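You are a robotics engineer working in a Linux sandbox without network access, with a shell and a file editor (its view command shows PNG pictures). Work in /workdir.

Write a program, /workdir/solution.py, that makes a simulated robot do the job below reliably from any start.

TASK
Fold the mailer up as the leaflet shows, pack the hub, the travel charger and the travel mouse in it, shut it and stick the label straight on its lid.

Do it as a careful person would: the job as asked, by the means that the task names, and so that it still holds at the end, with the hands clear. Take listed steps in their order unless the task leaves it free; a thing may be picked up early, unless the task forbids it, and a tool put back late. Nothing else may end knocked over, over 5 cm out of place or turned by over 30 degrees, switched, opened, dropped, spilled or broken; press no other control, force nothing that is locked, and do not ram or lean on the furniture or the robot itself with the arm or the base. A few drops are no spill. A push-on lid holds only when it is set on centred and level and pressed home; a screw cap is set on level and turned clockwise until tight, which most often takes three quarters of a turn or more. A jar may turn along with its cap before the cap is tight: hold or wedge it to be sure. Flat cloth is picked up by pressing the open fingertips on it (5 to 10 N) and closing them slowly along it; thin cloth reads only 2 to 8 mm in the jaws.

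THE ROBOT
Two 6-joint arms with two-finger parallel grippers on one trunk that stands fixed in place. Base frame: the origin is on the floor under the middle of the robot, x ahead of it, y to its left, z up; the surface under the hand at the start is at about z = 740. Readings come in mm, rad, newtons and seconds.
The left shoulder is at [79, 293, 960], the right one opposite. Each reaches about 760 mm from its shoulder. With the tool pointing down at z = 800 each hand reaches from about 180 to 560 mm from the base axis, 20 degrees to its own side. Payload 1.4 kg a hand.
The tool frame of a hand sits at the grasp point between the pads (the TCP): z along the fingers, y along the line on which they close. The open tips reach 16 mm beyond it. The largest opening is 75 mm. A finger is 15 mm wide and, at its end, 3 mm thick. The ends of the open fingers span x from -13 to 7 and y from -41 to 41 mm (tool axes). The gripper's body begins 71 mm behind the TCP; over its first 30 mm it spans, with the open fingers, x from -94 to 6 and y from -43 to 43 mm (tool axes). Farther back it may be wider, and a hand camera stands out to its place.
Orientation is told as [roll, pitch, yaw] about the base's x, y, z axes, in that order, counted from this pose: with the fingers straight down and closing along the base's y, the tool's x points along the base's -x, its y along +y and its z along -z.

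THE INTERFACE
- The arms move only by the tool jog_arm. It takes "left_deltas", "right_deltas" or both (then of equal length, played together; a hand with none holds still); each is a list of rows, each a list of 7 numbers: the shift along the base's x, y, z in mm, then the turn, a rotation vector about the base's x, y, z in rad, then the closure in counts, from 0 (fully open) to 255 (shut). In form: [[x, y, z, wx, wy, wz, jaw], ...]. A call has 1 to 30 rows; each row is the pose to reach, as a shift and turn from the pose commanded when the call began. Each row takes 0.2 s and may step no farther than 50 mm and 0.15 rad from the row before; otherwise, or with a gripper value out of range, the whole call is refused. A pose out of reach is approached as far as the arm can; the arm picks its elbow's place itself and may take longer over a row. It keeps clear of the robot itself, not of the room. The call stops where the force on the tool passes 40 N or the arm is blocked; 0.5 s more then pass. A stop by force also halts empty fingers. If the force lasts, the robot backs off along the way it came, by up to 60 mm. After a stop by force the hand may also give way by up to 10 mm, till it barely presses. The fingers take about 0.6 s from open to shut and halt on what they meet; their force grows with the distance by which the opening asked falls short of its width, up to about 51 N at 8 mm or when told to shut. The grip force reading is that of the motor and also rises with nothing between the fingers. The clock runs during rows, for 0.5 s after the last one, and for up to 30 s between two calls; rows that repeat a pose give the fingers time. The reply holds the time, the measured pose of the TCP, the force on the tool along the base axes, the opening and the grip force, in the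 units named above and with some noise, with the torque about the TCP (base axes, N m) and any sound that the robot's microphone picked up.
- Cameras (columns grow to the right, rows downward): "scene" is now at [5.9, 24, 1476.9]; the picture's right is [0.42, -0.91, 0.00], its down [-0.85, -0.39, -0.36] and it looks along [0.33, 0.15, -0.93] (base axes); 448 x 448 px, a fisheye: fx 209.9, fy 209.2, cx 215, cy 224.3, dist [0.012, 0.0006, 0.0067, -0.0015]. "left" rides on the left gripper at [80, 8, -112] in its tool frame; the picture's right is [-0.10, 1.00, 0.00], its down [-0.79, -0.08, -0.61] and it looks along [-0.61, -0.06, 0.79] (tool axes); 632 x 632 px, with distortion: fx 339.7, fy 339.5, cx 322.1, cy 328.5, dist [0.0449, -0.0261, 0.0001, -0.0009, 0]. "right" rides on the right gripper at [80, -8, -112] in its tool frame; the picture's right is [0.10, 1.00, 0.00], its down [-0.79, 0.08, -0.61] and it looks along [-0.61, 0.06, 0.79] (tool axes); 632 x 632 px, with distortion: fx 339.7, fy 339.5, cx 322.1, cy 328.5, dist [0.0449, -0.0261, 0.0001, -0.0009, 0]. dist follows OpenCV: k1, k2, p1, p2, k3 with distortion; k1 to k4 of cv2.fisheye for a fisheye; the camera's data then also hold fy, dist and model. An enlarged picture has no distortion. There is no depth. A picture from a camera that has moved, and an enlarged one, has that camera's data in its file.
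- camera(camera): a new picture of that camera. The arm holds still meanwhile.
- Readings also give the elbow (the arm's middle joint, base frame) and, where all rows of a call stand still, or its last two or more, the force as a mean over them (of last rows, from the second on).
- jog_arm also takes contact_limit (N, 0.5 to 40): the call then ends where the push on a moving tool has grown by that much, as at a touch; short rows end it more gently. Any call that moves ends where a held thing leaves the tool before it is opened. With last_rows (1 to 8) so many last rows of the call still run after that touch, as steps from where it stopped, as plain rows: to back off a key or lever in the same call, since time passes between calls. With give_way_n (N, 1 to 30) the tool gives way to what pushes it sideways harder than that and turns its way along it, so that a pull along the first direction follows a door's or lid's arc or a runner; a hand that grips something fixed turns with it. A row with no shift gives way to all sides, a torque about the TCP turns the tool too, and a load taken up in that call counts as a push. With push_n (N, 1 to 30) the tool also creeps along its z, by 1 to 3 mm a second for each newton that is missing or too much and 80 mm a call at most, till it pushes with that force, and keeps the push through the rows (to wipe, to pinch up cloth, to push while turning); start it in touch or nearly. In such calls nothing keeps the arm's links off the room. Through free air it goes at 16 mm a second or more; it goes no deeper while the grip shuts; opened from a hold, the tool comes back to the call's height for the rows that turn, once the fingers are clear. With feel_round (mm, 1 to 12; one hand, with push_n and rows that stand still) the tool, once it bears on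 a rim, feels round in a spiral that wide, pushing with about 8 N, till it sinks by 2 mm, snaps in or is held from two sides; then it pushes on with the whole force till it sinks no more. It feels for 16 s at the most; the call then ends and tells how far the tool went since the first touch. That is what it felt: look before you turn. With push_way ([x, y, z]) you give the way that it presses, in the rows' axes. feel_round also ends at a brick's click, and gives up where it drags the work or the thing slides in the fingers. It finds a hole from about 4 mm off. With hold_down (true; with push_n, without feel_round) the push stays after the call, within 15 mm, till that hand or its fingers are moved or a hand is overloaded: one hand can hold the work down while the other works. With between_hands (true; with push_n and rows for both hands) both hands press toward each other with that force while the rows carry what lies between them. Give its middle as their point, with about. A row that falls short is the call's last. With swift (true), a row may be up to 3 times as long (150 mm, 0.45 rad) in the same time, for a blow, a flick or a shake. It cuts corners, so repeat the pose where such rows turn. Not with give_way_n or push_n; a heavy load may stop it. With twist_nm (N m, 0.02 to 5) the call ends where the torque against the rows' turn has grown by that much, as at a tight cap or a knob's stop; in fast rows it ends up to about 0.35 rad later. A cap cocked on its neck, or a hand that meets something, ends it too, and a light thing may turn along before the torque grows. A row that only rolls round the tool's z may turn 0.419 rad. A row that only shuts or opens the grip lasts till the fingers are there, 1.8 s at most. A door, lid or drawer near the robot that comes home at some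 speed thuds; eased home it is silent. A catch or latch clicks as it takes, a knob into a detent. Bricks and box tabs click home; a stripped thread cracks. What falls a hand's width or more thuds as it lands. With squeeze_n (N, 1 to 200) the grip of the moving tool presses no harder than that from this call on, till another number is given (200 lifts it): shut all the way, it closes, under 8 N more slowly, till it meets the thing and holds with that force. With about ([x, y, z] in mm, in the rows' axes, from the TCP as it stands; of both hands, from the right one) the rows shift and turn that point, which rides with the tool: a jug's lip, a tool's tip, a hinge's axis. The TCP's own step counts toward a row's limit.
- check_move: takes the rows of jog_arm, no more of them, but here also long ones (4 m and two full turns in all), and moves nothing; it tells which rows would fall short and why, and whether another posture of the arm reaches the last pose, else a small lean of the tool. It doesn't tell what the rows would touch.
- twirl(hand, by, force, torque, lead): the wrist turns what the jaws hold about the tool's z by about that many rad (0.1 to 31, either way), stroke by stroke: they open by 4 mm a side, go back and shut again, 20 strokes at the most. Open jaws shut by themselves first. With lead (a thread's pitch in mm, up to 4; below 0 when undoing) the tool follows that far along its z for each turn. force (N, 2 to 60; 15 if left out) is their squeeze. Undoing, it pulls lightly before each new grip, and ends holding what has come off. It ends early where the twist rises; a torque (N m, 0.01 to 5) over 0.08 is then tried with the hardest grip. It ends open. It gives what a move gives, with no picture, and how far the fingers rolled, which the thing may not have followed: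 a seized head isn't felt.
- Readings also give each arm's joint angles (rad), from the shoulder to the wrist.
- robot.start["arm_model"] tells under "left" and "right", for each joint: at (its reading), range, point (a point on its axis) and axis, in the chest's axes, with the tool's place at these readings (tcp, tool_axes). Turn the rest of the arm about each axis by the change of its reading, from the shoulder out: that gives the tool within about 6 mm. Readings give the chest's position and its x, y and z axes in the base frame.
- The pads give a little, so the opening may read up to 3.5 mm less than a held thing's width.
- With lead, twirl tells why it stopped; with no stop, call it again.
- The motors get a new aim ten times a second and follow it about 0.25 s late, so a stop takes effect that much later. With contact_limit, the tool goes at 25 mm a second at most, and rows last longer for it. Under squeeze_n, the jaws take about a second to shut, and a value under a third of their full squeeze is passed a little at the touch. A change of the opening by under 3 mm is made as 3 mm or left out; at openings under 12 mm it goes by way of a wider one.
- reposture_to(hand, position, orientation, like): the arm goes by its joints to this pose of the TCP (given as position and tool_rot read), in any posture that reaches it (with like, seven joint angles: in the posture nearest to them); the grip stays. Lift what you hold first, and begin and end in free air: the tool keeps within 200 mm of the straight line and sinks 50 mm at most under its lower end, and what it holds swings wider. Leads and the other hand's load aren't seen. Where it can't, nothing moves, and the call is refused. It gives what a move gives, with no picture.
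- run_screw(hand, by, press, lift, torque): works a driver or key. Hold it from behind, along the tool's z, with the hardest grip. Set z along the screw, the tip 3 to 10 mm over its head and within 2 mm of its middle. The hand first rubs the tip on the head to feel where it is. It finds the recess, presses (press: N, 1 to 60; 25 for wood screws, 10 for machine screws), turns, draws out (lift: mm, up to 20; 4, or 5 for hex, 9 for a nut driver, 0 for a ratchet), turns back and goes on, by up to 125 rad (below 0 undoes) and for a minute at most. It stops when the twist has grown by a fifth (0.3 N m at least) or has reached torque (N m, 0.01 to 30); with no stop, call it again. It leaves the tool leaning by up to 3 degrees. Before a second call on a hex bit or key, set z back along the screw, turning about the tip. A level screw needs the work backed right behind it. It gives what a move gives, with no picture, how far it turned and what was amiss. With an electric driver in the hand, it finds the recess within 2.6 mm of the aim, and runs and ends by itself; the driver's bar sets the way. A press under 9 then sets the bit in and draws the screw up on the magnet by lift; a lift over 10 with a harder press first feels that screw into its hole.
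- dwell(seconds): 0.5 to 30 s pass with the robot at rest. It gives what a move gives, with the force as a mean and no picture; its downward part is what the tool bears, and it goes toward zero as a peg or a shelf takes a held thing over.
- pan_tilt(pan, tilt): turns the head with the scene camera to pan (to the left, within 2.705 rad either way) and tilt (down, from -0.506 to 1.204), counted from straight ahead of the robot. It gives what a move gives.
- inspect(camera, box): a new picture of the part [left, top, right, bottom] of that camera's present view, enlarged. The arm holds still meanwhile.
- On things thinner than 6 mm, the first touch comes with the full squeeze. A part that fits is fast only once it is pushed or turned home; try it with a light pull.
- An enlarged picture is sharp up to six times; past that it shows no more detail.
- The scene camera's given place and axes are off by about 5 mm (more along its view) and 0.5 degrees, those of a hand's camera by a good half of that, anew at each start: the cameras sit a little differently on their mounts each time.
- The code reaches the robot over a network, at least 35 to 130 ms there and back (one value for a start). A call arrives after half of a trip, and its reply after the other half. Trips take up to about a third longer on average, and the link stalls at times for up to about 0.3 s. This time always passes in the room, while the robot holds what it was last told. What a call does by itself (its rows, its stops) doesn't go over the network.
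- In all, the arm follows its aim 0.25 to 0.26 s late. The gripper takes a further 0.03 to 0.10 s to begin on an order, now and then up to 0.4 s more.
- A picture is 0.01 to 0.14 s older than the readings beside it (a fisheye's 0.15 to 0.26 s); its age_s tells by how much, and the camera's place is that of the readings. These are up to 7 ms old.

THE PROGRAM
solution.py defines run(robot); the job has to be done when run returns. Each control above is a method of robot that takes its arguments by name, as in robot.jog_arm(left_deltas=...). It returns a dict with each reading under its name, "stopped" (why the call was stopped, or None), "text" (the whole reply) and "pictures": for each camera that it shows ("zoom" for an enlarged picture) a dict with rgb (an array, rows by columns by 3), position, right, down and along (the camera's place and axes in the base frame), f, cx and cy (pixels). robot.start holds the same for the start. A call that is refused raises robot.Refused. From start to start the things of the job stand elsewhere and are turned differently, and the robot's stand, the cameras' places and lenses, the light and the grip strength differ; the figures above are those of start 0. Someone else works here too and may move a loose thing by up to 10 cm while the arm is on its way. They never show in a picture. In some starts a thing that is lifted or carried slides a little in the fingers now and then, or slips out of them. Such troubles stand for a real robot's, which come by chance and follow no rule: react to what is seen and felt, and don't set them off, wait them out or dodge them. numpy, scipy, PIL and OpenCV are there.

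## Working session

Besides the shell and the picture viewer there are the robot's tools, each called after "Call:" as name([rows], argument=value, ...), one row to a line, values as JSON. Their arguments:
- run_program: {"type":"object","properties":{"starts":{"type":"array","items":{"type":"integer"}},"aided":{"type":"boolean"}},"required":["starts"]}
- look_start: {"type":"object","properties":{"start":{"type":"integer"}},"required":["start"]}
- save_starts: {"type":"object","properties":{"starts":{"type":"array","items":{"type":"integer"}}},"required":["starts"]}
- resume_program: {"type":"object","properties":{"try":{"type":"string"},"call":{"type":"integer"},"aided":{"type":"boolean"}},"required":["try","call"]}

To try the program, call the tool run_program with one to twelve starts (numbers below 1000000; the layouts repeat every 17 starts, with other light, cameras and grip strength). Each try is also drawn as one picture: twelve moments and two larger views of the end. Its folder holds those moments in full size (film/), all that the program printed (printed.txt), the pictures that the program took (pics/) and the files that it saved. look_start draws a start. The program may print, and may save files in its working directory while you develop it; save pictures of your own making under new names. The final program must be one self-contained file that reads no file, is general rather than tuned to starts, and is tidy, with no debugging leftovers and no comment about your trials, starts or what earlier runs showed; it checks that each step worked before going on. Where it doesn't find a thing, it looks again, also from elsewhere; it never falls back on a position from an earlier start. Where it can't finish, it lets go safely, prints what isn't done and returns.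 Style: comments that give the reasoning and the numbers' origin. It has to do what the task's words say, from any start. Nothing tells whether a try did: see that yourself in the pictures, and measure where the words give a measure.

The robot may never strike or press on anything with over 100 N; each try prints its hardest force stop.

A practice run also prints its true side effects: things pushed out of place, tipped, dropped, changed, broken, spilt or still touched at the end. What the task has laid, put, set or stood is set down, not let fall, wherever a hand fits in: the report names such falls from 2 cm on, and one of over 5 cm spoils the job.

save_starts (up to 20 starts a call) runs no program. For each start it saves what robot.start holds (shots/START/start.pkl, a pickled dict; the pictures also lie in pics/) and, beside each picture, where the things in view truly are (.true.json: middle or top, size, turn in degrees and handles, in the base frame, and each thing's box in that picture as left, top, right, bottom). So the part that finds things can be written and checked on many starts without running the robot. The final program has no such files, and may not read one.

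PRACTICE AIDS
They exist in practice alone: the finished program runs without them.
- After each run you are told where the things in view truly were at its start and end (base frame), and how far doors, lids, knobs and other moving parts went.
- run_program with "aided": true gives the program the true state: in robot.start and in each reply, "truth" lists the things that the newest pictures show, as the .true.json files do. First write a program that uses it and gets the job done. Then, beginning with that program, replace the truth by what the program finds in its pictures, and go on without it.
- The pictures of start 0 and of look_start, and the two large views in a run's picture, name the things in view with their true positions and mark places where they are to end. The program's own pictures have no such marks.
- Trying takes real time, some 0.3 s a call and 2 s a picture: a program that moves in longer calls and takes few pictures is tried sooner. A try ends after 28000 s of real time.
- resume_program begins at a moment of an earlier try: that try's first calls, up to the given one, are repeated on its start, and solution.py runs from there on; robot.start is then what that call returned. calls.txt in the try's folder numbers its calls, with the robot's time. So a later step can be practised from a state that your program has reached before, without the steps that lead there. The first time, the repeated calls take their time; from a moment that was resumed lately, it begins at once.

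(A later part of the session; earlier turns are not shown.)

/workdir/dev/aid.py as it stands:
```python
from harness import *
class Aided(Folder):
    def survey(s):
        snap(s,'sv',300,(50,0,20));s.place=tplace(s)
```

```bash
cd /workdir && cat src/a_base.py src/b_card.py src/c_arm.py
```

```text
"""Fold a roll-end mailer, pack three things in it, shut it and label it.

Lengths are mm. Angles are degrees, except joint angles and rotation vectors (rad).
"""
import cv2
import numpy as np
from numpy.lib.stride_tricks import sliding_window_view
from scipy.ndimage import map_coordinates
from scipy.optimize import least_squares
from scipy.spatial.transform import Rotation

TABLE_Z = 740.0
LEFT, RIGHT = 1, -1                 # a side is the sign of y on that side
SIDES = (LEFT, RIGHT)
UP = np.array([0.0, 0.0, 1.0])


class Stuck(Exception):
    """A step did not work, nor did trying it again."""


# ---------------------------------------------------------------- geometry

def turn(vector):
    return cv2.Rodrigues(np.asarray(vector, float))[0]


def turn_vector(matrix):
    return Rotation.from_matrix(matrix).as_rotvec()


def about(axis, degrees):
    return turn(np.radians(degrees) * np.asarray(axis, float))


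def pose(place, axes=np.eye(3)):
    out = np.eye(4)
    out[:3, :3], out[:3, 3] = axes, place
    return out


def invert(frame):
    return pose(-frame[:3, :3].T @ frame[:3, 3], frame[:3, :3].T)


def carry(frame, points):
    return np.asarray(points, float) @ frame[:3, :3].T + frame[:3, 3]


def nudge(six):
    return pose(six[:3], turn(six[3:6]))


def blend(a, b, share):
    swing = turn_vector(b[:3, :3] @ a[:3, :3].T)
    return pose(a[:3, 3] + share * (b[:3, 3] - a[:3, 3]), turn(share * swing) @ a[:3, :3])


def apart(a, b):
    """Distance (mm) and angle (rad) between two poses."""
    cosine = (np.sum(a[:3, :3] * b[:3, :3]) - 1) / 2
    return np.linalg.norm(a[:3, 3] - b[:3, 3]), np.arccos(np.clip(cosine, -1, 1))


def on_table(x, y, heading):
    return pose([x, y, TABLE_Z], about(UP, heading))


def unit(vector):
    vector = np.asarray(vector, float)
    return vector / (np.linalg.norm(vector, axis=-1, keepdims=True) + 1e-12)


def cos(degrees):
    return np.cos(np.radians(degrees))


def sin(degrees):
    return np.sin(np.radians(degrees))


def bearing(vector):
    return np.degrees(np.arctan2(vector[1], vector[0]))


def wrap(degrees, period=360):
    return (degrees + period / 2) % period - period / 2


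# ---------------------------------------------------------------- pictures

class Picture:
    """A camera's picture with its lens, and the pose that the camera is believed to have had."""

    def __init__(self, data, frame=None):
        self.data, self.rgb = data, data["rgb"]
        axes = Rotation.from_matrix(np.c_[data["right"], data["down"], data["along"]])
        self.told = pose(data["position"], axes.as_matrix())
        self.frame = self.told if frame is None else frame

    def pixels(self, points, frame=None):
        data = self.data
        x, y, z = np.moveaxis(carry(invert(self.frame if frame is None else frame), points), -1, 0)
        k = data.get("dist")
        if data.get("model") == "fisheye":
            r = np.hypot(x, y) + 1e-9
            t = np.arctan2(r, z)
            scale = (t + k[0] * t ** 3 + k[1] * t ** 5 + k[2] * t ** 7 + k[3] * t ** 9) / r
            a, b = x * scale, y * scale
        else:
            a, b = x / np.maximum(z, 1e-3), y / np.maximum(z, 1e-3)
            if k is not None:
                r2 = np.minimum(a * a + b * b, 2.2)     # the polynomial holds only up to the corners
                scale = 1 + k[0] * r2 + k[1] * r2 ** 2 + k[4] * r2 ** 3
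                a, b = (a * scale + 2 * k[2] * a * b + k[3] * (r2 + 2 * a * a),
                        b * scale + k[2] * (r2 + 2 * b * b) + 2 * k[3] * a * b)
        # cx and cy count from a pixel's corner, array indices from its middle.
        return np.stack([data["cx"] - 0.5 + data["f"] * a,
                         data["cy"] - 0.5 + data.get("fy", data["f"]) * b], -1)

    def logs(self, blur=0.8):
        """Logarithms of red, green and blue: their differences don't depend on light or shade."""
        return np.log(cv2.GaussianBlur(self.rgb.astype(np.float32), (0, 0), blur) + 2)

    def sample(self, image, points):
        """The values of an image of this picture's size at a grid of points in the room."""
        at = self.pixels(points).astype(np.float32)
        return cv2.remap(image, at[..., 0], at[..., 1], cv2.INTER_LINEAR, borderValue=(np.nan,) * 3)


# ---------------------------------------------------------------- the mailer
# Its frame lies on the table under the middle of its floor: x toward the lid, y to the left, z up.
# The measures are those of the blank, taken from pictures of it straightened to the table's plane.

CARD = 2.8                          # thickness; the creases turn about its middle
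FLOOR_X, FLOOR_Y = 56.5, 103.2      # from the middle to the creases of the walls
WALL = 57.0                         # from a wall's crease to its top
LID, TUCK = 110.0, 50.4
EAR_Y, WING_Y = 100.0, 92.0         # creases of the ears and of the lid's wings
RIM, INNER = 7.0, 55.0              # top strip and inner leaf of a double side wall

# The left half of the blank's outline, from the tuck flap round to the thumb notch.
OUTLINE = np.array([
    (273.9, 0), (273.9, 67), (271, 77), (263.5, 84.4), (253.5, 87.3), (224, 87.3), (223, 92), (217, 92),
    (200, 140), (163, 140), (145.8, 130.3), (130.1, 118.4), (119.8, 105.3), (115.5, 92), (113.5, 92),
    (113, 100), (111.6, 101), (109.8, 127), (95.8, 152.3), (63, 152.3), (58.2, 149), (58.1, 160),
    (54.2, 160), (51.1, 222.2), (-51.1, 222.2), (-54.2, 160), (-58.1, 160), (-58.2, 149), (-63, 152.3),
    (-95.8, 152.3), (-109.8, 127), (-111.6, 101), (-113.4, 100), (-113.4, 11), (-105.5, 8), (-102, 0)])
OUTLINE = np.r_[OUTLINE, OUTLINE[-2:0:-1] * [1, -1]]


def rectangle(x0, x1, y0, y1):
    return [(x0, y0), (x1, y0), (x1, y1), (x0, y1)]


def list_panels():
    """{panel: (the panel it hangs on, a point of its crease, the way it lies from there, its corners)}."""
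    top, lid, rim = FLOOR_X + WALL, FLOOR_X + WALL + LID, FLOOR_Y + WALL
    tuck = [(273.9, 67), (271, 77), (263.5, 84.4), (253.5, 87.3), (lid, 87.3)]
    panels = {
        "floor": (None, (0, 0), (1, 0), rectangle(-FLOOR_X, FLOOR_X, -FLOOR_Y, FLOOR_Y)),
        "front": ("floor", (-FLOOR_X, 0), (-1, 0), rectangle(-top, -FLOOR_X, -EAR_Y, EAR_Y)),
        "back": ("floor", (FLOOR_X, 0), (1, 0), rectangle(FLOOR_X, top, -EAR_Y, EAR_Y)),
        "lid": ("back", (top, 0), (1, 0), rectangle(top, lid, -WING_Y, WING_Y)),
        "tuck": ("lid", (lid, 0), (1, 0), [(x, -y) for x, y in tuck[::-1]] + tuck)}
    ear = np.array([(58.2, EAR_Y), (111.6, EAR_Y), (109.8, 127), (95.8, 152.3), (63, 152.3), (58.2, 149)])
    wing = [(115.5, WING_Y), (217, WING_Y), (200, 140), (163, 140), (145.8, 130.3), (130.1, 118.4), (119.8, 105.3)]
    for side in SIDES:
        for name, parent, y, corners in [
                ("front ear", "front", EAR_Y, ear[::-1] * [-1, 1]),
                ("back ear", "back", EAR_Y, ear),
                ("wing", "lid", WING_Y, wing),
                ("outer", "floor", FLOOR_Y, rectangle(-58.1, 58.1, FLOOR_Y, rim)),
                ("rim", ("outer", side), rim, rectangle(-54.2, 54.2, rim, rim + RIM)),
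                ("inner", ("rim", side), rim + RIM, [(-54, rim + RIM), (54, rim + RIM), (51.1, 222.2), (-51.1, 222.2)])]:
            panels[name, side] = (parent, (0, side * y), (0, side), np.array(corners)[::side] * [1, side])
    return {name: (parent, np.r_[point, CARD / 2], np.r_[way, 0], np.array(corners, float))
            for name, (parent, point, way, corners) in panels.items()}


PANELS = list_panels()


def panel_frames(box, folds):
    """For each panel the pose that takes its points in the flat blank to where the folds put them."""
    frames = {None: box}
    for name, (parent, point, way, _) in PANELS.items():
        bend = about([way[1], -way[0], 0], folds.get(name, 0.0))
        frames[name] = frames[parent] @ pose(point - bend @ point, bend)
    del frames[None]
    return frames


def edge_points(corners, spacing, shortest=10.0):
    """Points along the edges of an anticlockwise polygon, and the outward normal at each."""
    points, normals = [], []
    for a, b in zip(corners, np.roll(corners, -1, 0)):
        length, way = np.linalg.norm(b - a), unit(b - a)
        if length >= shortest:
            for t in np.linspace(2.5, length - 2.5, max(2, int(length / spacing))):
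                points.append([*(a + way * t), 0])
                normals.append([way[1], -way[0], 0])
    return np.array(points), np.array(normals)


# ---------------------------------------------------------------- the arms

JOINTS = [0, 1, 3, 4, 5, 6]         # the third of the seven readings is no joint
STRAIGHT_DOWN = np.diag([-1.0, 1.0, -1.0])
TIP = pose([0, 0, 16])              # poses of a hand are those of the point between its fingers' ends
FULL_OPENING = 75.0
# Joint angles with the hand high up and outside the head camera's view of the table.
PARKED = np.array([-0.55, -0.05, 1.75, 1.40, 1.57, -0.5])
# N m for each rad that a joint lags behind its command, from pressing on the table.
STIFFNESS = np.array([300.0, 280.0, 250.0, 22.0, 15.0, 10.0])

# An arm's errors: the pose of its foot (6 numbers), the zero of each joint (6), the seat of its
# camera (6) and the sag of each joint (6, rad per N m). USUAL and SPREAD are what is expected.
FOOT, ZERO, SEAT, SAG = (slice(i, i + 6) for i in range(0, 24, 6))
USUAL = np.r_[np.zeros(18), 0, 0.001, 0.0003, 0.007, 0.007, 0]
SPREAD = np.r_[15, 15, 10, 0.02, 0.02, 1e-6, 0.02, 0.02, 0.02, 0.06, 0.06, 0.06,
               3, 3, 4, 0.006, 0.006, 0.006, 1e-6, 0.0005, 0.0007, 0.002, 0.002, 1e-6]
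PLAY = np.array([1.5, 0.5, 0.25, 0.3, 0.55, 0.4]) / 1000    # half the backlash of each gear
LINK_KG = np.array([1.47, 0.98, 0.47, 0.4, 0.6])            # rough; the sag is fitted against them


def hand(yaw=0.0, lean=0.0, toward=0.0):
    """Axes of a hand whose camera looks along yaw, leant so that its fingers point toward a bearing."""
    return about([sin(toward), -cos(toward), 0], lean) @ about(UP, yaw) @ STRAIGHT_DOWN


class Arm:
    def __init__(self, start, side):
        self.side, self.name = side, "left" if side == LEFT else "right"
        model = start["arm_model"][self.name]
        chest = pose(start["chest position"], np.transpose(start["chest axes"]))
        self.zero = np.array(model["at"])[JOINTS]
        self.low, self.high = np.array(model["range"])[JOINTS].T + [[0.02], [-0.02]]
        self.points = carry(chest, np.array(model["point"])[JOINTS])
        self.axes = unit(np.array(model["axis"])[JOINTS] @ chest[:3, :3].T)
        self.tool = chest @ pose(model["tcp"], Rotation.from_matrix(np.transpose(model["tool_axes"])).as_matrix())
        self.errors = USUAL.copy()
        self.sightings = []
        self.finger_ends = []
        self.opening = FULL_OPENING
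        self.read(start)
        self.mount = invert(self.reading) @ Picture(start["pictures"][self.name]).told
        self.goal = self.joints.copy()      # where the joints are meant to be ...
        self.push = np.zeros(3)             # ... the force meant for the fingertips there ...
        self.command = self.reading         # ... and the pose of the TCP that was asked for that
        self.trim = np.zeros(3)             # added to each command, for what the tool rests off it
        self.slack = np.zeros(6)            # how far each link trails its motor within the backlash

    def read(self, reply):
        turned = Rotation.from_euler("xyz", reply[self.name + "_tool_rot"]).as_matrix()
        self.reading = pose(reply[self.name + "_position"], turned @ STRAIGHT_DOWN)
        self.gap = reply[self.name + "_opening"]
        self.force = np.array(reply.get(self.name + "_mean force", reply[self.name + "_ft_force"]))
        # The pose is read more finely than the joints are, so the joints are worked out from it.
        coarse = np.array(reply[self.name + "_joint angles"])[JOINTS]
        self.joints = self.solve(self.reading, coarse, lambda q: self.chain(q)[0], limited=False)[0]

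    def chain(self, joints):
        """The TCP's pose as it would be read, and a point on and the direction of each joint's axis."""
        axes, place = np.eye(3), np.zeros(3)
        points, ways = np.empty((6, 3)), np.empty((6, 3))
        for i in range(6):
            points[i], ways[i] = axes @ self.points[i] + place, axes @ self.axes[i]
            axes = axes @ turn(self.axes[i] * (joints[i] - self.zero[i]))
            place = points[i] - axes @ self.points[i]
        return pose(place, axes) @ self.tool, points, ways

    def weight(self, joints):
        """The torque of the arm's own weight on each joint."""
        tool, points, ways = self.chain(joints)
        middles = np.r_[(points[1:4] + points[2:5]) / 2, points[5:], [carry(tool, [-44, 0, -90])]]
        mass = np.cumsum(LINK_KG[::-1])[::-1, None]
        lever = np.cumsum((middles * LINK_KG[:, None])[::-1], 0)[::-1] - mass * points[1:]
        return np.r_[0, 0.00981 * (lever[:, 0] * ways[1:, 1] - lever[:, 1] * ways[1:, 0])]

    def tip_at(self, joints, errors=None):
        """Where the fingertips truly are when the joints read so."""
        errors = self.errors if errors is None else errors
        foot = pose(self.points[0]) @ nudge(errors[FOOT]) @ pose(-self.points[0])
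        return foot @ self.chain(joints + errors[ZERO] + errors[SAG] * self.weight(joints))[0] @ TIP

    def camera_seat(self, errors=None):
        return invert(TIP) @ self.mount @ nudge((self.errors if errors is None else errors)[SEAT])

    @property
    def tip(self):
        return self.tip_at(self.joints - self.slack)

    @property
    def aim(self):
        return self.tip_at(self.goal)

    def solve(self, target, joints, forward=None, limited=True):
        """Joint angles near the given ones for a pose, and by how much (mm) they miss it."""
        forward = forward or self.tip_at
        for _ in range(40):
            now = forward(joints)
            # A turn is weighed by the 200 mm from the wrist to the fingers.
            miss = np.r_[target[:3, 3] - now[:3, 3], 200 * turn_vector(target[:3, :3] @ now[:3, :3].T)]
            if miss @ miss < 0.002:
                break
            tool, points, ways = self.chain(joints)
            slopes = np.c_[np.cross(ways, tool[:3, 3] - points), 200 * ways]
            step = np.linalg.solve(slopes @ slopes.T + 25 * np.eye(6), slopes @ miss)
            joints = joints + step * min(1, 0.4 / (abs(step).max() + 1e-9))
            if limited:
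                joints = np.clip(joints, self.low, self.high)
        return joints, np.linalg.norm(miss)

    def posture(self, target):
        """Joint angles for a pose with the elbow up and the wrist unflipped, or None if out of reach."""
        way = target[:2, 3] - self.points[0, :2]
        seed = np.array([-self.side * np.arctan2(way[1], way[0]), 0.6, 1.6, 0.8, 1.57, 0.0])
        joints, miss = self.solve(target, seed)
        return joints if miss < 1 else None

    def asked(self, joints, push):
        """The pose to command so that the soft joints press with that force where they are stopped."""
        tool, points, ways = self.chain(joints)
        torques = np.cross(ways, (tool @ TIP)[:3, 3] - points) @ push / 1000
        return pose(self.trim) @ self.chain(np.clip(joints + torques / STIFFNESS, self.low, self.high))[0]

    # A plan is a list of steps (joints, push, opening), one for each 0.2 s.

    def along(self, poses, speed=100.0, push=(0, 0, 0), opening=None):
        """Plan straight lines through the poses at a speed (mm/s); push and opening may be one for each."""
        pushes = np.broadcast_to(np.asarray(push, float), (len(poses), 3))
        openings = np.broadcast_to(self.opening if opening is None else opening, len(poses))
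        plan, joints, last = [], self.goal, (self.aim, self.push, self.opening)
        for now in zip(poses, pushes, openings):
            far, wide = apart(last[0], now[0])
            # A push grows by 3 N a step at most, so that it doesn't come as a blow.
            count = int(np.ceil(max(max(far, 200 * wide) / (0.2 * speed), np.linalg.norm(now[1] - last[1]) / 3, 1)))
            for share in np.arange(1, count + 1) / count:
                joints, miss = self.solve(blend(last[0], now[0], share), joints)
                if miss > 6:
                    raise Stuck(f"the {self.name} hand can't reach {np.round(now[0][:3, 3])}")
                plan.append((joints, last[1] + share * (now[1] - last[1]), last[2] + share * (now[2] - last[2])))
            last = now
        return plan

    def swing(self, joints, opening=None):
        """Plan a move through free air by the joints."""
        count = int(np.ceil(abs(joints - self.goal).max() / 0.12)) + 1
        opening = self.opening if opening is None else opening
        return [(self.goal + (joints - self.goal) * i / count, np.zeros(3), opening) for i in range(1, count + 1)]


class Rig:
    """The robot, with the errors of its arms and cameras taken out."""

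    def __init__(self, robot):
        self.robot = robot
        self.arms = {side: Arm(robot.start, side) for side in SIDES}
        self.reply = robot.start
        self.head = None                # the head camera's whole picture; the head then stays put

    def note(self, reply):
        self.reply = reply
        for arm in self.arms.values():
            arm.read(reply)
        return reply

    def anchor(self, arm):
        """Command the pose that the arm is in: rows count from the command, so it has to be known."""
        turned = Rotation.from_matrix(arm.reading[:3, :3] @ STRAIGHT_DOWN).as_euler("xyz")
        arm.command, arm.goal, arm.push = arm.reading, arm.joints.copy(), np.zeros(3)
        try:
            self.note(self.robot.reposture_to(hand=arm.name, position=arm.command[:3, 3].tolist(),
                                              orientation=turned.tolist(),
                                              like=self.reply[arm.name + "_joint angles"]))
        except self.robot.Refused:
            pass                        # the reading is within a millimetre or two of the command

    def play(self, plans, **options):
        """Run the plans {arm: plan} together. Returns what was heard meanwhile."""
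        count = max(len(plan) for plan in plans.values())
        steps = {arm: [(arm.command, arm.opening)] for arm in plans}
        for i in range(count):
            ends = {arm: plan[min(i, len(plan) - 1)] for arm, plan in plans.items()}
            asked = {arm: arm.asked(*end[:2]) for arm, end in ends.items()}
            # A row may step 50 mm and 0.15 rad.
            parts = int(max(max(np.divide(apart(steps[arm][-1][0], asked[arm]), (48, 0.145))) for arm in plans)) + 1
            for arm, (joints, push, opening) in ends.items():
                last = steps[arm][-1][0]
                steps[arm] += [(blend(last, asked[arm], (k + 1) / parts), opening) for k in range(parts)]
                arm.slack = np.clip(arm.slack + joints - arm.goal, -PLAY, PLAY)
                arm.goal, arm.push, arm.opening = joints, push, opening
        heard = ""
        for first in range(1, len(next(iter(steps.values()))), 30):
            rows = {}
            for arm in plans:
                part = steps[arm][first:first + 30]
                rows[arm.name + "_deltas"] = [
                    [*(to[:3, 3] - arm.command[:3, 3]).tolist(),
                     *turn_vector(to[:3, :3] @ arm.command[:3, :3].T).tolist(),
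                     float(np.clip(255 * (1 - opening / FULL_OPENING), 0, 255))] for to, opening in part]
                arm.command = part[-1][0]
            reply = self.note(self.robot.jog_arm(**rows, **options))
            heard += reply["text"]
            if reply["stopped"] or "out of reach" in reply["text"]:
                for arm in plans:
                    self.anchor(arm)
                raise Stuck(f"a move ended early: {reply['stopped'] or 'out of reach'}")
        return heard

    def move(self, arm, poses, speed=100.0, push=(0, 0, 0), opening=None, **options):
        return self.play({arm: arm.along(poses, speed, push, opening)}, **options)

    def settle(self, *arms):
        """In free air, take out what the hands have come to rest off their aims."""
        for _ in range(2):
            off = {arm: arm.aim[:3, 3] - arm.tip[:3, 3] for arm in arms}
            arms = [arm for arm in arms if np.linalg.norm(off[arm]) > 1.2]
            for arm in arms:
                arm.trim = np.clip(arm.trim + 0.8 * off[arm], -12, 12)
            if arms:
                self.play({arm: arm.along([arm.aim]) * 2 for arm in arms})

    def rest(self, seconds=0.5):
        self.note(self.robot.dwell(seconds=seconds))

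    def aim_head(self, pan=0.0, tilt=1.1):
        self.note(self.robot.pan_tilt(pan=pan, tilt=tilt))
        self.rest()
        self.head = Picture(self.robot.camera(camera="scene")["pictures"]["scene"])

    def look(self, points):
        """An enlarged picture from the head that takes in the points."""
        at = self.head.pixels(points)
        size = self.head.rgb.shape[0]
        half = min(max(np.ptp(at, axis=0).max() / 2 + 2, 20), size / 2)
        middle = np.clip((at.min(0) + at.max(0)) / 2, half, size - half)
        box = [int(v) for v in np.r_[middle - half, middle + half].round()]
        return Picture(self.robot.inspect(camera="scene", box=box)["pictures"]["zoom"], self.head.frame)

    def look_from(self, arm):
        data = self.robot.camera(camera=arm.name)["pictures"][arm.name]
        return Picture(data, arm.tip @ arm.camera_seat())
```

```bash
cd /workdir && cat src/d_blank.py src/e_job.py src/f_fold.py; cat solution.py
```

```text
# ---------------------------------------------------------------- the flat blank as a gauge
# The blank's outline is large, flat and known, so a picture of it tells where the camera was.

CELL = 4.0                          # the table is mapped in cells of this size, over the arms' reach
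MAP_X, MAP_Y = np.arange(120, 800, CELL), np.arange(-680, 600, CELL)
# Logarithms of red/blue and red/green of the brown card, over those of the grey table.
CARD_TINT = np.array([0.52, 0.20])
# The corner of each open fingertip that is topmost in the hand camera's picture.
FINGER_ENDS = np.array([[5.5, -39.7, -0.3], [5.5, 39.7, -0.3]])


def grid(xs, ys, z):
    x, y = np.meshgrid(xs, ys, indexing="ij")
    return np.stack([x, y, np.full(x.shape, z)], -1)


def tints(logs):
    return np.stack([logs[..., 0] - logs[..., 2], logs[..., 0] - logs[..., 1]], -1)


def spot_blank(picture):
    """(x, y, heading) of the blank to a cell and a few degrees, and how much of it was seen."""
    tint = tints(picture.sample(picture.logs(), grid(MAP_X, MAP_Y, TABLE_Z)))
    middle = tint[(MAP_X > 320) & (MAP_X < 680)][:, abs(MAP_Y + 50) < 450].reshape(-1, 2)
    tint -= np.nanpercentile(middle, 35, axis=0)
    card = (np.linalg.norm((tint - CARD_TINT) / [0.28, 0.10], axis=-1) < 1).astype(np.float32)
    reach = int(310 / CELL)
    card = cv2.copyMakeBorder(card, reach, reach, reach, reach, cv2.BORDER_CONSTANT)
    best = (0.0, None)
    for heading in range(-180, 180, 3):
        corners = OUTLINE @ about(UP, heading)[:2, :2].T / CELL + reach
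        shape = cv2.fillPoly(np.zeros((2 * reach + 1,) * 2, np.float32), [corners[:, ::-1].round().astype(np.int32)], 1)
        # Card just outside the outline counts against a place.
        score = cv2.matchTemplate(card, (2 * shape - cv2.dilate(shape, np.ones((9, 9)))) / shape.sum(), cv2.TM_CCORR)
        i, j = np.unravel_index(score.argmax(), score.shape)
        if score[i, j] > best[0]:
            best = (score[i, j], np.array([MAP_X[i], MAP_Y[j], heading]))
    return best[1], best[0]


def find_outline(picture, logs, camera, reach):
    """Outline points of the blank, the pixels within reach where brown turns to grey, and the normals."""
    points, normals = edge_points(OUTLINE, 6.0)
    # Of a cut edge that faces the camera it is the lower rim that borders on the table.
    points[:, 2] = np.where(np.sum((camera[:3, 3] - points) * normals, 1) > 0, 0, CARD)
    at = picture.pixels(points, camera)
    along = picture.pixels(points + np.cross(UP, normals), camera) - at
    across = unit(np.c_[-along[:, 1], along[:, 0]])
    steps = np.arange(-reach - 4, reach + 4.1, 0.5)
    lines = np.moveaxis(at[:, None] + across[:, None] * steps[:, None], -1, 0)[::-1]
    brown = map_coordinates(logs[..., 0] - logs[..., 2], lines, order=1, cval=np.nan)
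    light = map_coordinates(logs[..., 1], lines, order=1)
    kernel = -np.arange(-8, 9) * np.exp(-np.arange(-8, 9) ** 2 / 12.5)
    drop = np.nan_to_num(sliding_window_view(brown, 17, 1) @ (kernel / kernel[:8].sum()))
    drop[light[:, 16:] < light[:, :-16] - 0.35] = 0         # that is the edge of a dark finger
    rows, top = np.arange(len(at)), drop.argmax(1).clip(1, drop.shape[1] - 2)
    before, peak, after = (drop[rows, top + k] for k in (-1, 0, 1))
    fine = 0.5 * (before - after) / (before - 2 * peak + after - 1e-9)
    good = (peak > 0.15) & (abs(fine) <= 0.6) & (before > 0) & (after > 0)
    # In the logarithms a blurred edge lies 0.3 pixels inside the card.
    found = at + across * (steps[top + 8] + fine / 2 + 0.3)[:, None]
    return points[good], found[good], across[good]


def fit_outline(picture, camera_for, spread, reaches):
    """Fit the numbers that camera_for turns into the camera's pose in the blank's frame.

    Returns them with the covariance of that pose, or None if the outline wasn't found."""
    logs, spread = picture.logs(), np.asarray(spread, float)
    numbers = np.zeros(len(spread))
    for reach in reaches:
        points, found, across = find_outline(picture, logs, camera_for(numbers), reach)
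        if len(points) < 70:                                # of some 250
            return None

        def misses(camera):
            return np.sum((picture.pixels(points, camera) - found) * across, 1)
        numbers = least_squares(lambda x: np.r_[misses(camera_for(x)), x / spread * reach ** 2 / 200], numbers,
                                loss="cauchy", f_scale=reach / 5, x_scale=spread, ftol=1e-4).x
    camera = camera_for(numbers)
    if np.median(abs(misses(camera))) > 0.6:
        return None
    slopes = np.array([(misses(camera @ nudge(step)) - misses(camera)) / 1e-4 for step in 1e-4 * np.eye(6)])
    return numbers, np.linalg.inv(slopes @ slopes.T) * 0.5 ** 2


def finger_end(picture, near):
    """The pixel at the top of the dark fingertip near the given one; None against a dark ground."""
    zoom, half = 4, 16
    left, top = int(near[0]) - half, int(near[1]) - half
    patch = picture.rgb[top:top + 2 * half + 8, left:left + 2 * half].mean(-1)
    patch = cv2.resize(patch, None, fx=zoom, fy=zoom, interpolation=cv2.INTER_CUBIC)
    dark, light = np.percentile(patch[-8 * zoom:], 10), np.percentile(patch, 60)
    if light < 1.6 * dark:
        return None
    _, blobs, stats, _ = cv2.connectedComponentsWithStats((patch < (dark + light) / 2).astype(np.uint8))
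    finger = 1 + stats[1:, cv2.CC_STAT_AREA].argmax()
    row = stats[finger, cv2.CC_STAT_TOP]
    columns = np.nonzero(blobs[row:row + 3 * zoom] == finger)[1]
    return np.array([left + (columns.mean() + 0.5) / zoom, top + row / zoom]) - 0.5 if row else None


def sight_blank(arm, picture, blank):
    """Learn about an arm's errors from its camera's picture of the blank, which lies at a known pose."""
    ends = [finger_end(picture, near) for near in picture.pixels(FINGER_ENDS, arm.camera_seat())]
    if all(end is not None for end in ends):
        arm.finger_ends.append(ends)
    guess = invert(blank) @ picture.frame
    # At first the camera may be off by 8 degrees, which is 48 pixels.
    reaches = (50, 40, 30, 20, 10, 5, 3, 3) if len(arm.sightings) < 3 else (20, 10, 5, 3, 3)
    fit = fit_outline(picture, lambda x: guess @ nudge(x), [10, 10, 10, 0.08, 0.08, 0.08], reaches)
    if fit is None:
        return False
    # The model of the arm is itself good to 0.3 mm and a thousandth of a rad.
    weights = np.linalg.cholesky(np.linalg.inv(fit[1] + np.diag([0.3] * 3 + [0.001] * 3) ** 2)).T
    arm.sightings.append((arm.joints - arm.slack, invert(blank @ guess @ nudge(fit[0])), weights))

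    def misses(errors):
        seat, out = arm.camera_seat(errors), [(errors - USUAL) / SPREAD]
        for joints, into_camera, weight in arm.sightings:
            off = into_camera @ arm.tip_at(joints, errors) @ seat
            out.append(weight @ np.r_[off[:3, 3], off[2, 1], off[0, 2], off[1, 0]])
        if arm.finger_ends:
            out.append((picture.pixels(FINGER_ENDS, seat) - np.median(arm.finger_ends, 0)).ravel() / 0.3)
        return np.concatenate(out)
    arm.errors = least_squares(misses, arm.errors, loss="soft_l1", f_scale=2, x_scale=SPREAD, ftol=1e-3).x
    return True


# ---------------------------------------------------------------- the job

# (yaw, lean, toward) of the right hand for its pictures of the blank; the left one mirrors them.
# They span the postures in which the hands then work.
GAUGE_VIEWS = [(20, 10, 40), (-45, 20, 40), (-20, 35, 90), (45, 40, 80), (95, 30, 100), (135, 15, 60),
               (80, 30, 10), (10, 35, 0)]


def mirrored(side, yaw, lean=0.0, toward=0.0):
    """Axes given for the right hand, for the hand of either side."""
    return hand(-side * yaw, lean, -side * toward)


class Bench(Rig):
    """Finding the blank and gauging the arms by it."""

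    def __init__(self, robot):
        super().__init__(robot)
        self.place = None               # x, y and heading of the mailer

    @property
    def box(self):
        return on_table(*self.place)

    def park(self, *arms):
        self.play({arm: arm.swing(PARKED, FULL_OPENING) for arm in arms})

    def overview(self):
        return self.look(grid(MAP_X[[15, -1]], MAP_Y[[15, -5]], TABLE_Z).reshape(-1, 3))

    def look_at_blank(self):
        return self.look(carry(self.box, np.c_[OUTLINE * 1.1, np.zeros(len(OUTLINE))]))

    def gauge_head(self):
        """Find the blank, and correct the head camera's height and tilt so that it lies flat on the table."""
        self.place, seen = spot_blank(self.overview())
        if seen < 0.6:
            return False
        picture = self.look_at_blank()

        def head(x):
            return pose(picture.told[:3, 3] + x[3] * UP, turn([x[4], x[5], 0]) @ picture.told[:3, :3])
        fit = fit_outline(picture, lambda x: invert(on_table(*(self.place + x[:3]))) @ head(x),
                          [20, 20, 5, 8, 0.01, 0.01], (14, 8, 4, 3, 3))
        if fit is not None:
            self.place, self.head.frame = self.place + fit[0][:3], head(fit[0])
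        return fit is not None

    def find_blank(self):
        """Measure where the flat blank lies now, and return how far that is from where it was."""
        before = self.place
        for anew in (False, True, True):
            if anew:
                place, seen = spot_blank(self.overview())
                self.place = place if seen > 0.4 else before
            picture = self.look_at_blank()
            fit = fit_outline(picture, lambda x: invert(on_table(*(self.place + x))) @ picture.frame,
                              [30, 30, 10], (20, 12, 6, 3, 3))
            if fit is not None:
                self.place = self.place + fit[0]
                return np.hypot(np.linalg.norm(self.place[:2] - before[:2]), 3 * wrap(self.place[2] - before[2]))
        raise Stuck("the blank can't be found")

    def gauge_arm(self, arm, views):
        """Show the blank to a hand's camera from several sides."""
        middle = carry(self.box, [50, 0, 0])
        for view in views:
            axes = mirrored(arm.side, *view)
            # The fingers leave the picture free around 20 degrees off the tool's axis.
            sight = axes @ [-sin(20), 0, cos(20)]
            place = middle - 320 * sight - axes @ arm.camera_seat()[:3, 3]
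            place = np.clip(place, [230, -300, TABLE_Z + 130], [520, 300, TABLE_Z + 220])
            home = np.r_[arm.points[0, :2] + [250, -arm.side * 150], place[2]]
            for share in (0, 0.25, 0.5, 0.75):
                joints = arm.posture(pose(place + share * (home - place), axes))
                if joints is not None:
                    plan = arm.swing(joints, FULL_OPENING)
                    self.play({arm: plan + plan[-1:] * 3})
                    sight_blank(arm, self.look_from(arm), self.box)
                    break



class Folder(Bench):
    def spot(self, place, axes, point=(0, 0, 0), box=None):
        """The pose of a hand that has a point of its own at a place; place and axes in the mailer's frame."""
        return (self.box if box is None else box) @ pose(np.asarray(place, float) - axes @ point, axes)

    def hop(self, targets, height=70.0):
        """Bring hands {arm: (pose, opening)} to poses by way of a height over the table."""
        plans = {}
        for arm, (target, opening) in targets.items():
            ends = [pose([0, 0, max(0, TABLE_Z + height - end[2, 3])]) @ end for end in (arm.aim, target)]
            plans[arm] = arm.along([*ends, target], 180, opening=[arm.opening, opening, opening])
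        self.play(plans)
        self.settle(*targets)

    def hold(self, arm, place, axes, force=14.0, height=70.0):
        target = self.spot([*place, CARD], axes)
        self.hop({arm: (pose(6 * UP) @ target, 0)}, height)
        self.move(arm, [target, target], 30, [(0, 0, 0), -force * UP])

    def unhold(self, *arms):
        self.play({arm: arm.along([arm.tip, pose(30 * UP) @ arm.tip], 80) for arm in arms})

    def slide(self, goal):
        arms = list(self.arms.values())
        for _ in range(3):
            def at(arm, place):
                return self.spot([85, arm.side * 85, CARD], mirrored(arm.side, 0, 20, 70), box=on_table(*place))
            if np.linalg.norm((self.place - goal) * [1, 1, 3]) < 12:
                return
            self.hop({arm: (pose(6 * UP) @ at(arm, self.place), 0) for arm in arms})
            self.play({arm: arm.along([at(arm, self.place)] * 2, 30, [(0, 0, 0), -7 * UP]) for arm in arms})
            ways = {arm: [at(arm, self.place + t * (goal - self.place)) for t in np.linspace(0, 1, 6)] for arm in arms}
            self.play({arm: arm.along(way[1:], 80, 5 * unit(np.diff(way, axis=0)[:, :3, 3]) - 7 * UP) for arm, way in ways.items()})
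            self.unhold(*arms)
            self.survey()

    def on_flap(self, flap, along, radius, angle, off=0.0):
        """A place by a flap whose parent lies flat: along its crease, out from it, and off its outer face."""
        _, point, way, _ = PANELS[flap]
        out, face = way * cos(angle) + UP * sin(angle), way * sin(angle) - UP * cos(angle)
        return point + along * abs(np.cross(way, UP)) + radius * out + off * face

    def nip(self, arm, flap, along, radius, axes, angle, bite=6.5, gap=3.0, relax=1.5):
        way = PANELS[flap][2]
        lower = np.sign(axes[:, 1] @ way)
        ends = np.array([[x, lower * y, 0] for x in (-4, 5) for y in (0, 3)])
        x = 5 if axes[2, 0] < -0.1 else 0
        rise = (axes @ [x, 0, 0])[2] - (ends @ axes[2]).min()
        opening = 24 + 2 * (gap + bite)
        pad = np.array([x, lower * opening / 2, 0])
        foot = self.on_flap(flap, along, radius + gap, 0) + (rise - CARD / 2) * UP
        self.hop({arm: (self.spot(foot + 7 * UP, axes, pad), opening)})
        self.move(arm, [self.spot(foot - 4 * UP, axes, pad)], 25)
        level = arm.tip[2, 3] - self.spot(foot, axes, pad)[2, 3]
        state(self, f"touch {level:.1f}", arm)
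        self.move(arm, [self.spot(foot + (level + relax) * UP, axes, pad)], 25)
        state(self, "relax", arm)
        self.move(arm, [arm.aim] * 4, opening=np.linspace(opening, 24, 5)[1:])
        state(self, "bite", arm)
        pad = np.array([x, lower * 12, 0])
        self.move(arm, [self.spot(self.on_flap(flap, along, radius - bite, a) + (level + 3 + rise - CARD / 2) * UP, axes, pad)
                        for a in np.linspace(0, angle, 9)[1:]], 35)
        state(self, "lift", arm)
        self.rest(2)
        self.move(arm, [self.spot(self.on_flap(flap, along, radius + 15, angle) + 10 * way, axes, pad)])
        state(self, "let go")
import sys;sys.path.insert(0,'/workdir/dev')
from aid import *
@safe
def run(robot):
    j,fresh=begin(robot,Aided);L,R=j.arms[LEFT],j.arms[RIGHT]
    L.trim=np.zeros(3);R.trim=np.zeros(3)
    j.play({a:a.swing(a.posture(pose([400,a.side*130,850],mirrored(a.side,0,20,70)))) for a in (L,R)})
    j.slide(np.array([320,30,-20.]));ck(j,'S1')
    j.hop({R:(j.spot([150,-150,80],hand(45,20,70)),30)})
    j.hold(L,(140,55),hand(0,30,-50));j.survey()
    j.nip(R,'tuck',-45,TUCK,about([0,1,0],10)@hand(90,30,90),40)
    j.nip(R,('wing',RIGHT),178,48,hand(0,12,90),40)
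    j.hop({R:(j.spot([0,-220,60],hand(0,12,90)),30)})
    j.unhold(L);j.hold(L,(10,20),hand(0,25,-70));j.survey()
    j.nip(R,('outer',RIGHT),0,119,hand(0,12,90),25)
    j.survey();ck(j,'nipped')
```

```bash
cd /workdir && cat dev/harness.py dev/aid.py dev/model.py dev/show.sh dev/mont.py; ls runs; ls ck
```

```text
"""dev only: loads src/*.py, adds checkpoints + logging"""
import glob,os,pickle,time,sys
for f in sorted(glob.glob('/workdir/src/*.py')): exec(compile(open(f).read(),f,'exec'))
np.set_printoptions(precision=1,suppress=True,linewidth=200)
SH={'front wall':'F','back wall':'B','lid':'lid','tuck flap':'tuck','left front ear':'LFe','right front ear':'RFe','left back ear':'LBe','right back ear':'RBe','left outer wall':'Lo','left wall top':'Lt','left inner wall':'Li','right outer wall':'Ro','right wall top':'Rt','right inner wall':'Ri','left lid wing':'Lw','right lid wing':'Rw'}
def log(*a):
    with open('log.txt','a') as f: print(*a,file=f)
class Counted:
    def __init__(s,r,n): s._r=r;s.n=n;s.Refused=r.Refused;s.start=r.start;s.truth=r.start.get('truth');s.t=r.start.get('t');s.calls=[]
    def __getattr__(s,k):
        def f(**kw):
            r=getattr(s._r,k)(**kw);s.n+=1;s.truth=r.get('truth',s.truth);s.t=r.get('t',s.t)
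            for l in r['text'].split('\n'):
                if 'sound' in l or 'heard' in l or 'stop' in l or 'short' in l: log('   #',s.n,l)
            return r
        return f
def truth(job):
    o=[]
    for t in job.robot.truth or []:
        n=t['name']
        if n=='mailer': o.insert(0,'box %d,%d,%d'%tuple(t['centre'])+f" h{wrap(t['yaw']+90):.0f}"+(f" TILT {t['tilt']}" if t['tilt'] else ''))
        elif 'now' in t and n[7:] in SH and abs(t['now'])>.9: o.append(f"{SH[n[7:]]}={t['now']:.0f}")
    return ' '.join(o[:1]+sorted(o[1:]))
def state(job,tag,*arms):
    o=f'[{job.robot.n}] {tag}: '+truth(job)
    for a in arms:
        B=invert(job.box)
        o+=f' | {a.name[0]} off {(B@a.tip)[:3,3]-(B@a.aim)[:3,3]} F {a.force.round().astype(int)} g{a.gap}'
    log(o)
def snap(job,tag,w=230,c=(20,0,20),hands=()):
    p=job.look(carry(job.box,np.array(c)+[[0,w,0],[0,-w,0]]));keep(job,p,tag);tr=list(job.robot.truth or [])
    for s in hands:
        keep(job,job.look_from(job.arms[s]),tag+'_'+job.arms[s].name[0]);tr+=[t for t in job.robot.truth or [] if t['name'] not in [x['name'] for x in tr]]
    job.robot.truth=tr
    state(job,tag);return p
def keep(job,p,tag):
    os.makedirs('snaps',exist_ok=True);n=f'snaps/{job.robot.n:04d}_{tag}'
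    cv2.imwrite(n+'.png',p.rgb[...,::-1])
    pickle.dump(dict(data={k:v for k,v in p.data.items() if k!='rgb'},frame=p.frame,truth=job.robot.truth,place=job.place,folds=dict(getattr(job,'folds',{})),arms={s:dict(joints=a.joints,slack=a.slack,errors=a.errors,gap=a.gap,goal=a.goal) for s,a in job.arms.items()}),open(n+'.pkl','wb'))
def ck(job,tag):
    job.rest();r=job.robot;job.robot=None
    os.makedirs('/workdir/ck',exist_ok=True)
    key='%s_%s_%s'%(job.reply['t'],job.reply['left_position'],job.reply['right_position'])
    pickle.dump((job,r.n),open(f'/workdir/ck/{os.path.basename(os.getcwd())}_{r.n}_t{job.reply["t"]}.pkl','wb'));job.robot=r
    log('CHECKPOINT',tag,os.path.basename(os.getcwd()),r.n)
def begin(robot,cls):
    if robot.start.get('t',1)==0: return cls(Counted(robot,0)),True
    st=os.path.basename(os.getcwd()).split('_')[1]
    c=sorted(glob.glob(f'/workdir/ck/*_{st}_*.pkl'),key=lambda f:(abs(float(f.split('_t')[-1][:-4])-robot.start['t']),-os.path.getmtime(f)))
    job,n=pickle.load(open(c[0],'rb'));job.__class__=cls;job.robot=Counted(robot,n);log('RESUMED',c[0],robot.start['t']);job.note(robot.start)
    return job,False

def tipzoom(job,a,tag,pt=(0,0,0),w=50):
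    p=Picture(job.robot.start['pictures'][a.name]) if a.name in job.robot.start.get('pictures',{}) else Picture(pickle.load(open('/workdir/shots/0/start.pkl','rb'))['pictures'][a.name])
    u,v=p.pixels(pt,a.camera_seat())
    keep(job,Picture(job.robot.inspect(camera=a.name,box=[int(u-w),int(v-w),int(u+w),int(v+w)])['pictures']['zoom'],a.tip@a.camera_seat()),tag)

def ang(job,name):
    for t in job.robot.truth or []:
        if t['name']=='mailer '+name: return t['now']
    return float('nan')
def tplace(job):
    for t in job.robot.truth or []:
        if t['name']=='mailer': return np.array([*t['centre'][:2],wrap(t['yaw']+90)])+getattr(job,'off',np.array([4,-5.4,-.4]))

def safe(f):
    def run(robot):
        try: f(robot)
        except Exception as e:
            import traceback
            log('EXC',repr(e),[(os.path.basename(x.filename)[:3],x.lineno) for x in traceback.extract_tb(e.__traceback__)][1:])
    return run
from harness import *
class Aided(Folder):
    def survey(s):
        snap(s,'sv',300,(50,0,20));s.place=tplace(s)
"""design-time geometry: hand shape, clearances, drawings"""
import sys;sys.path.insert(0,'/workdir/dev')
from harness import *
from scipy.spatial import ConvexHull,cKDTree
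import functools
def boxv(x0,x1,y0,y1,z0,z1): return np.array([[x,y,z] for x in(x0,x1) for y in(y0,y1) for z in(z0,z1)],float)
def cyl(c,r,z0,z1): return np.array([[c[0]+r*cos(a),c[1]+r*sin(a),z] for a in range(0,360,30) for z in(z0,z1)])
SECT=[(0,-5,3),(-26,-30,9.5),(-47,-52,19),(-66,-93,24),(-82,-93,24)]
def finger(s):
    return [np.array([[x,s*y,z] for z,x0,t in (a,b) for x in(x0,6) for y in(0,t)],float) for a,b in zip(SECT,SECT[1:])]
def body(side):
    return {'rail':boxv(-82,-3,-43,43,-102,-82),'motor':cyl((-44,0),30,-165,-100),'plug':boxv(-92,-70,-12,12,-135,-108),'cam':boxv(72,102,8*side-12,8*side+12,-154,-124),
            'stalk':np.r_[boxv(-20,-19,-4,4,-135,-125),boxv(75,76,8*side-4,8*side+4,-144,-134)],'j6':cyl((-44,0),34,-235,-165)}
def surf(v,d):
    h=ConvexHull(v);o=[v]
    for t in h.simplices:
        a,b,c=v[t];n=int(max(np.linalg.norm(b-a),np.linalg.norm(c-a),np.linalg.norm(c-b))/d)+1
        i,k=np.mgrid[:n+1,:n+1];m=i+k<=n;o.append(a+np.outer(i[m],b-a)/n+np.outer(k[m],c-a)/n)
    p=np.vstack(o);return p[np.unique((p/(d*.7)).round(),axis=0,return_index=True)[1]]
FP={s:np.vstack([surf(v,d) for v,d in zip(finger(s),(1.5,2.5,3,4))]) for s in(1,-1)}
BP={s:{k:surf(v,5) for k,v in body(s).items()} for s in(1,-1)}
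def pieces(side,P,gap):
    return [carry(P,v+[0,s*gap/2,0]) for s in(1,-1) for v in finger(s)]+[carry(P,v) for v in body(side).values()]
def clouds(side,P,gap):
    return {**{'f+' if s>0 else 'f-':carry(P,FP[s]+[0,s*gap/2,0]) for s in(1,-1)},**{k:carry(P,v) for k,v in BP[side].items()}}
def pname(n): return n if isinstance(n,str) else ('L' if n[1]>0 else 'R')+n[0].replace('front ','F').replace('back ','B')
def pdist(F,name,pts):
    c=PANELS[name][3];q=carry(invert(F),pts);e=unit(np.roll(c,-1,0)-c);n=np.c_[e[:,1],-e[:,0]]
    d2=(q[:,:2]@n.T-(c*n).sum(1)).max(1);dz=abs(q[:,2]-CARD/2)-CARD/2
    return np.where((d2>0)&(dz>0),np.hypot(d2,dz),np.maximum(d2,dz)),q,d2,dz
START=pickle.load(open('/workdir/shots/1/start.pkl','rb'));ARMS={s:Arm(START,s) for s in SIDES}
def clear(box,folds,hands,edge=None,lim=6):
    """hands {side:(P,gap)} -> text of near things"""
    fr=panel_frames(box,folds);o=[];C={s:clouds(s,*h) for s,h in hands.items()}
    for s,cl in C.items():
        t='L' if s>0 else 'R';q=ARMS[s].posture(hands[s][0])
        if q is None:o.append(t+':NOREACH')
        else:
            m=np.minimum(q-ARMS[s].low,ARMS[s].high-q)
            if m.min()<.15:o.append(f'{t}:j{m.argmin()+1} {m.min():.2f}')
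        for k,p in cl.items():
            for n,F in fr.items():
                d,qq,d2,dz=pdist(F,n,p)
                if d.min()<lim:
                    i=d.argmin()
                    if d[i]<-1.2: o.append(f'{t}{k}/{pname(n)} CUT{-d2[d<0].min():.0f}')
                    else:o.append(f'{t}{k}/{pname(n)} {d[i]:.0f}')
            d=p[:,2]-TABLE_Z if edge is None else np.maximum(p[:,2]-TABLE_Z,edge-p[:,0])
            if d.min()<lim:o.append(f'{t}{k}/table {d.min():.0f}')
            d=np.maximum(p[:,0]-158,np.maximum(p[:,2]-855,790-p[:,2]))
            if d.min()<20:o.append(f'{t}{k}/PLATE {d.min():.0f}')
    if len(C)==2:
        best=min((cKDTree(a).query(b)[0].min(),k,m) for k,a in C[1].items() for m,b in C[-1].items())
        if best[0]<25:o.append(f'HANDS {best[1]}/{best[2]} {best[0]:.0f}')
    return '; '.join(o)
def prism(F,n):
    c=PANELS[n][3];return carry(F,np.r_[np.c_[c,0*c[:,0]],np.c_[c,0*c[:,0]+CARD]])
def draw(box,folds,hands,az=0,el=30,size=380,span=420,c=(0,0,50),edge=None,text=''):
    """z-buffered orthographic view looking along bearing az, down by el"""
    al=np.array([cos(az)*cos(el),sin(az)*cos(el),-sin(el)]);r=np.array([sin(az),-cos(az),0]);dn=np.cross(al,r)
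    M=np.array([r,dn,al]);c=carry(box,c);k=size/span
    im=np.full((size,size,3),235,np.uint8);zb=np.full((size,size),1e9);ids=np.zeros((size,size),int)
    objs=[(prism(F,n),(90,150,200)) for n,F in panel_frames(box,folds).items()]+[(v,(170,110,90) if s>0 else (100,100,190)) for s,h in hands.items() for v in pieces(s,*h)]
    objs+=[(boxv(edge or 195,900,-600,600,735,740),(200,200,200))]+([(boxv(100,155,-450,450,795,850),(90,90,90))] if edge else [])
    Y,X=np.mgrid[:size,:size];li=unit(-al+.5*r-.7*dn)
    for oi,(v,col) in enumerate(objs):
        h=ConvexHull(v);q=(v-c)@M.T*k+[size/2,size/2,0]
        for t,eq in zip(h.simplices,h.equations):
            n=M@eq[:3]
            if n[2]>-1e-3:continue
            m=np.zeros((size,size),np.uint8);cv2.fillConvexPoly(m,(q[t,:2]*16).round().astype(np.int32),1,shift=4);m=m>0
            z=np.clip(q[t[0],2]-(n[0]*(X[m]-q[t[0],0])+n[1]*(Y[m]-q[t[0],1]))/n[2],q[t,2].min(),q[t,2].max());w=z<zb[m];yy,xx=Y[m][w],X[m][w]
            zb[yy,xx]=z[w];im[yy,xx]=np.array(col)*(.75+.3*max(-.5,eq[:3]@li));ids[yy,xx]=oi+1
    e=(ids!=np.roll(ids,1,0))|(ids!=np.roll(ids,1,1));im[e]=im[e]*.5
    cv2.putText(im,text,(3,13),0,.45,(0,0,0));return im
def sheet(ims,cols,f='/workdir/dev/a.png'):
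    ims=list(ims)+[ims[0]*0]*(-len(ims)%cols);cv2.imwrite(f,np.vstack([np.hstack(ims[i:i+cols]) for i in range(0,len(ims),cols)]))
def loadsnap(f):
    d=pickle.load(open(f[:-4]+'.pkl','rb'));d['data']['rgb']=cv2.imread(f[:-4]+'.png')[...,::-1].copy();d['pic']=Picture(d['data'],d['frame'])
    d['hands']={s:(ARMS[s].tip_at(a['joints']-a['slack'],a['errors']),a['gap']) for s,a in d['arms'].items()};return d
def overlay(d,folds={},box=None):
    p=d['pic'];im=p.rgb[...,::-1].astype('f4');im=(im*200/np.percentile(im,97)).clip(0,255).astype('u1').copy()
    for s,h in d['hands'].items():
        for v in pieces(s,*h): cv2.polylines(im,[cv2.convexHull((p.pixels(v)*16).astype(np.int32))],True,(0,255,255),1,cv2.LINE_AA,4)
    for n,F in panel_frames(on_table(*d['place']) if box is None else box,folds).items():
        c=PANELS[n][3];cv2.polylines(im,[(p.pixels(carry(F,np.c_[c,0*c[:,0]+CARD]))*16).astype(np.int32)],True,(255,0,0),1,cv2.LINE_AA,4)
    return im
#!/bin/bash
# show.sh [cols size [glob [run]]]: log + montage of snaps of the newest run
cd /workdir; r=${4:-$(ls -d runs/* | tail -1)}; echo $r; cat $r/log.txt | tr -s ' '; python3 dev/mont.py ${1:-4} ${2:-380} $r/snaps/${3:-*}.png; date
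import sys,glob,cv2,numpy as np
def mont(ims,cols,size,out='/workdir/dev/a.png',gain=None,labels=None):
    L=[]
    for i,im in enumerate(ims):
        im=im.astype('f4'); g=gain or 200/np.percentile(im,97)
        im=255*np.clip(im*g/255,0,1)**0.7
        h,w=im.shape[:2]
        im=cv2.resize(im,(size,int(size*h/w)),interpolation=cv2.INTER_CUBIC if size>w else cv2.INTER_AREA).clip(0,255).astype('u1')
        if labels: cv2.putText(im,labels[i],(3,14),cv2.FONT_HERSHEY_SIMPLEX,.45,(0,255,255),1)
        L.append(im)
    while len(L)%cols: L.append(L[0]*0)
    cv2.imwrite(out,np.vstack([np.hstack(L[i:i+cols]) for i in range(0,len(L),cols)]))
if __name__=='__main__':
    f=sys.argv[3:]
    mont([cv2.imread(x) for x in f],int(sys.argv[1]),int(sys.argv[2]),labels=[x.split('/')[-1][:-4] for x in f])
002_start1
003_start7
004_start7
005_start0
005_start11
006_start24
008_start1
009_start1
010_start1
011_start1
012_start1
013_start1
014_start1
015_start1
016_start1
017_start1
018_start1
019_start1
020_start1
021_start1
022_start1
023_start1
024_start1
025_start1
008_start1_44_t72.7.pkl
010_start1_61_t89.9.pkl
013_start1_100_t139.2.pkl
014_start1_59_t111.2.pkl
016_start1_77_t134.3.pkl
018_start1_86_t146.1.pkl
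021_start1_116_t283.8.pkl
022_start1_115_t240.6.pkl
025_start1_60_t94.3.pkl
025_start1_99_t155.2.pkl
```

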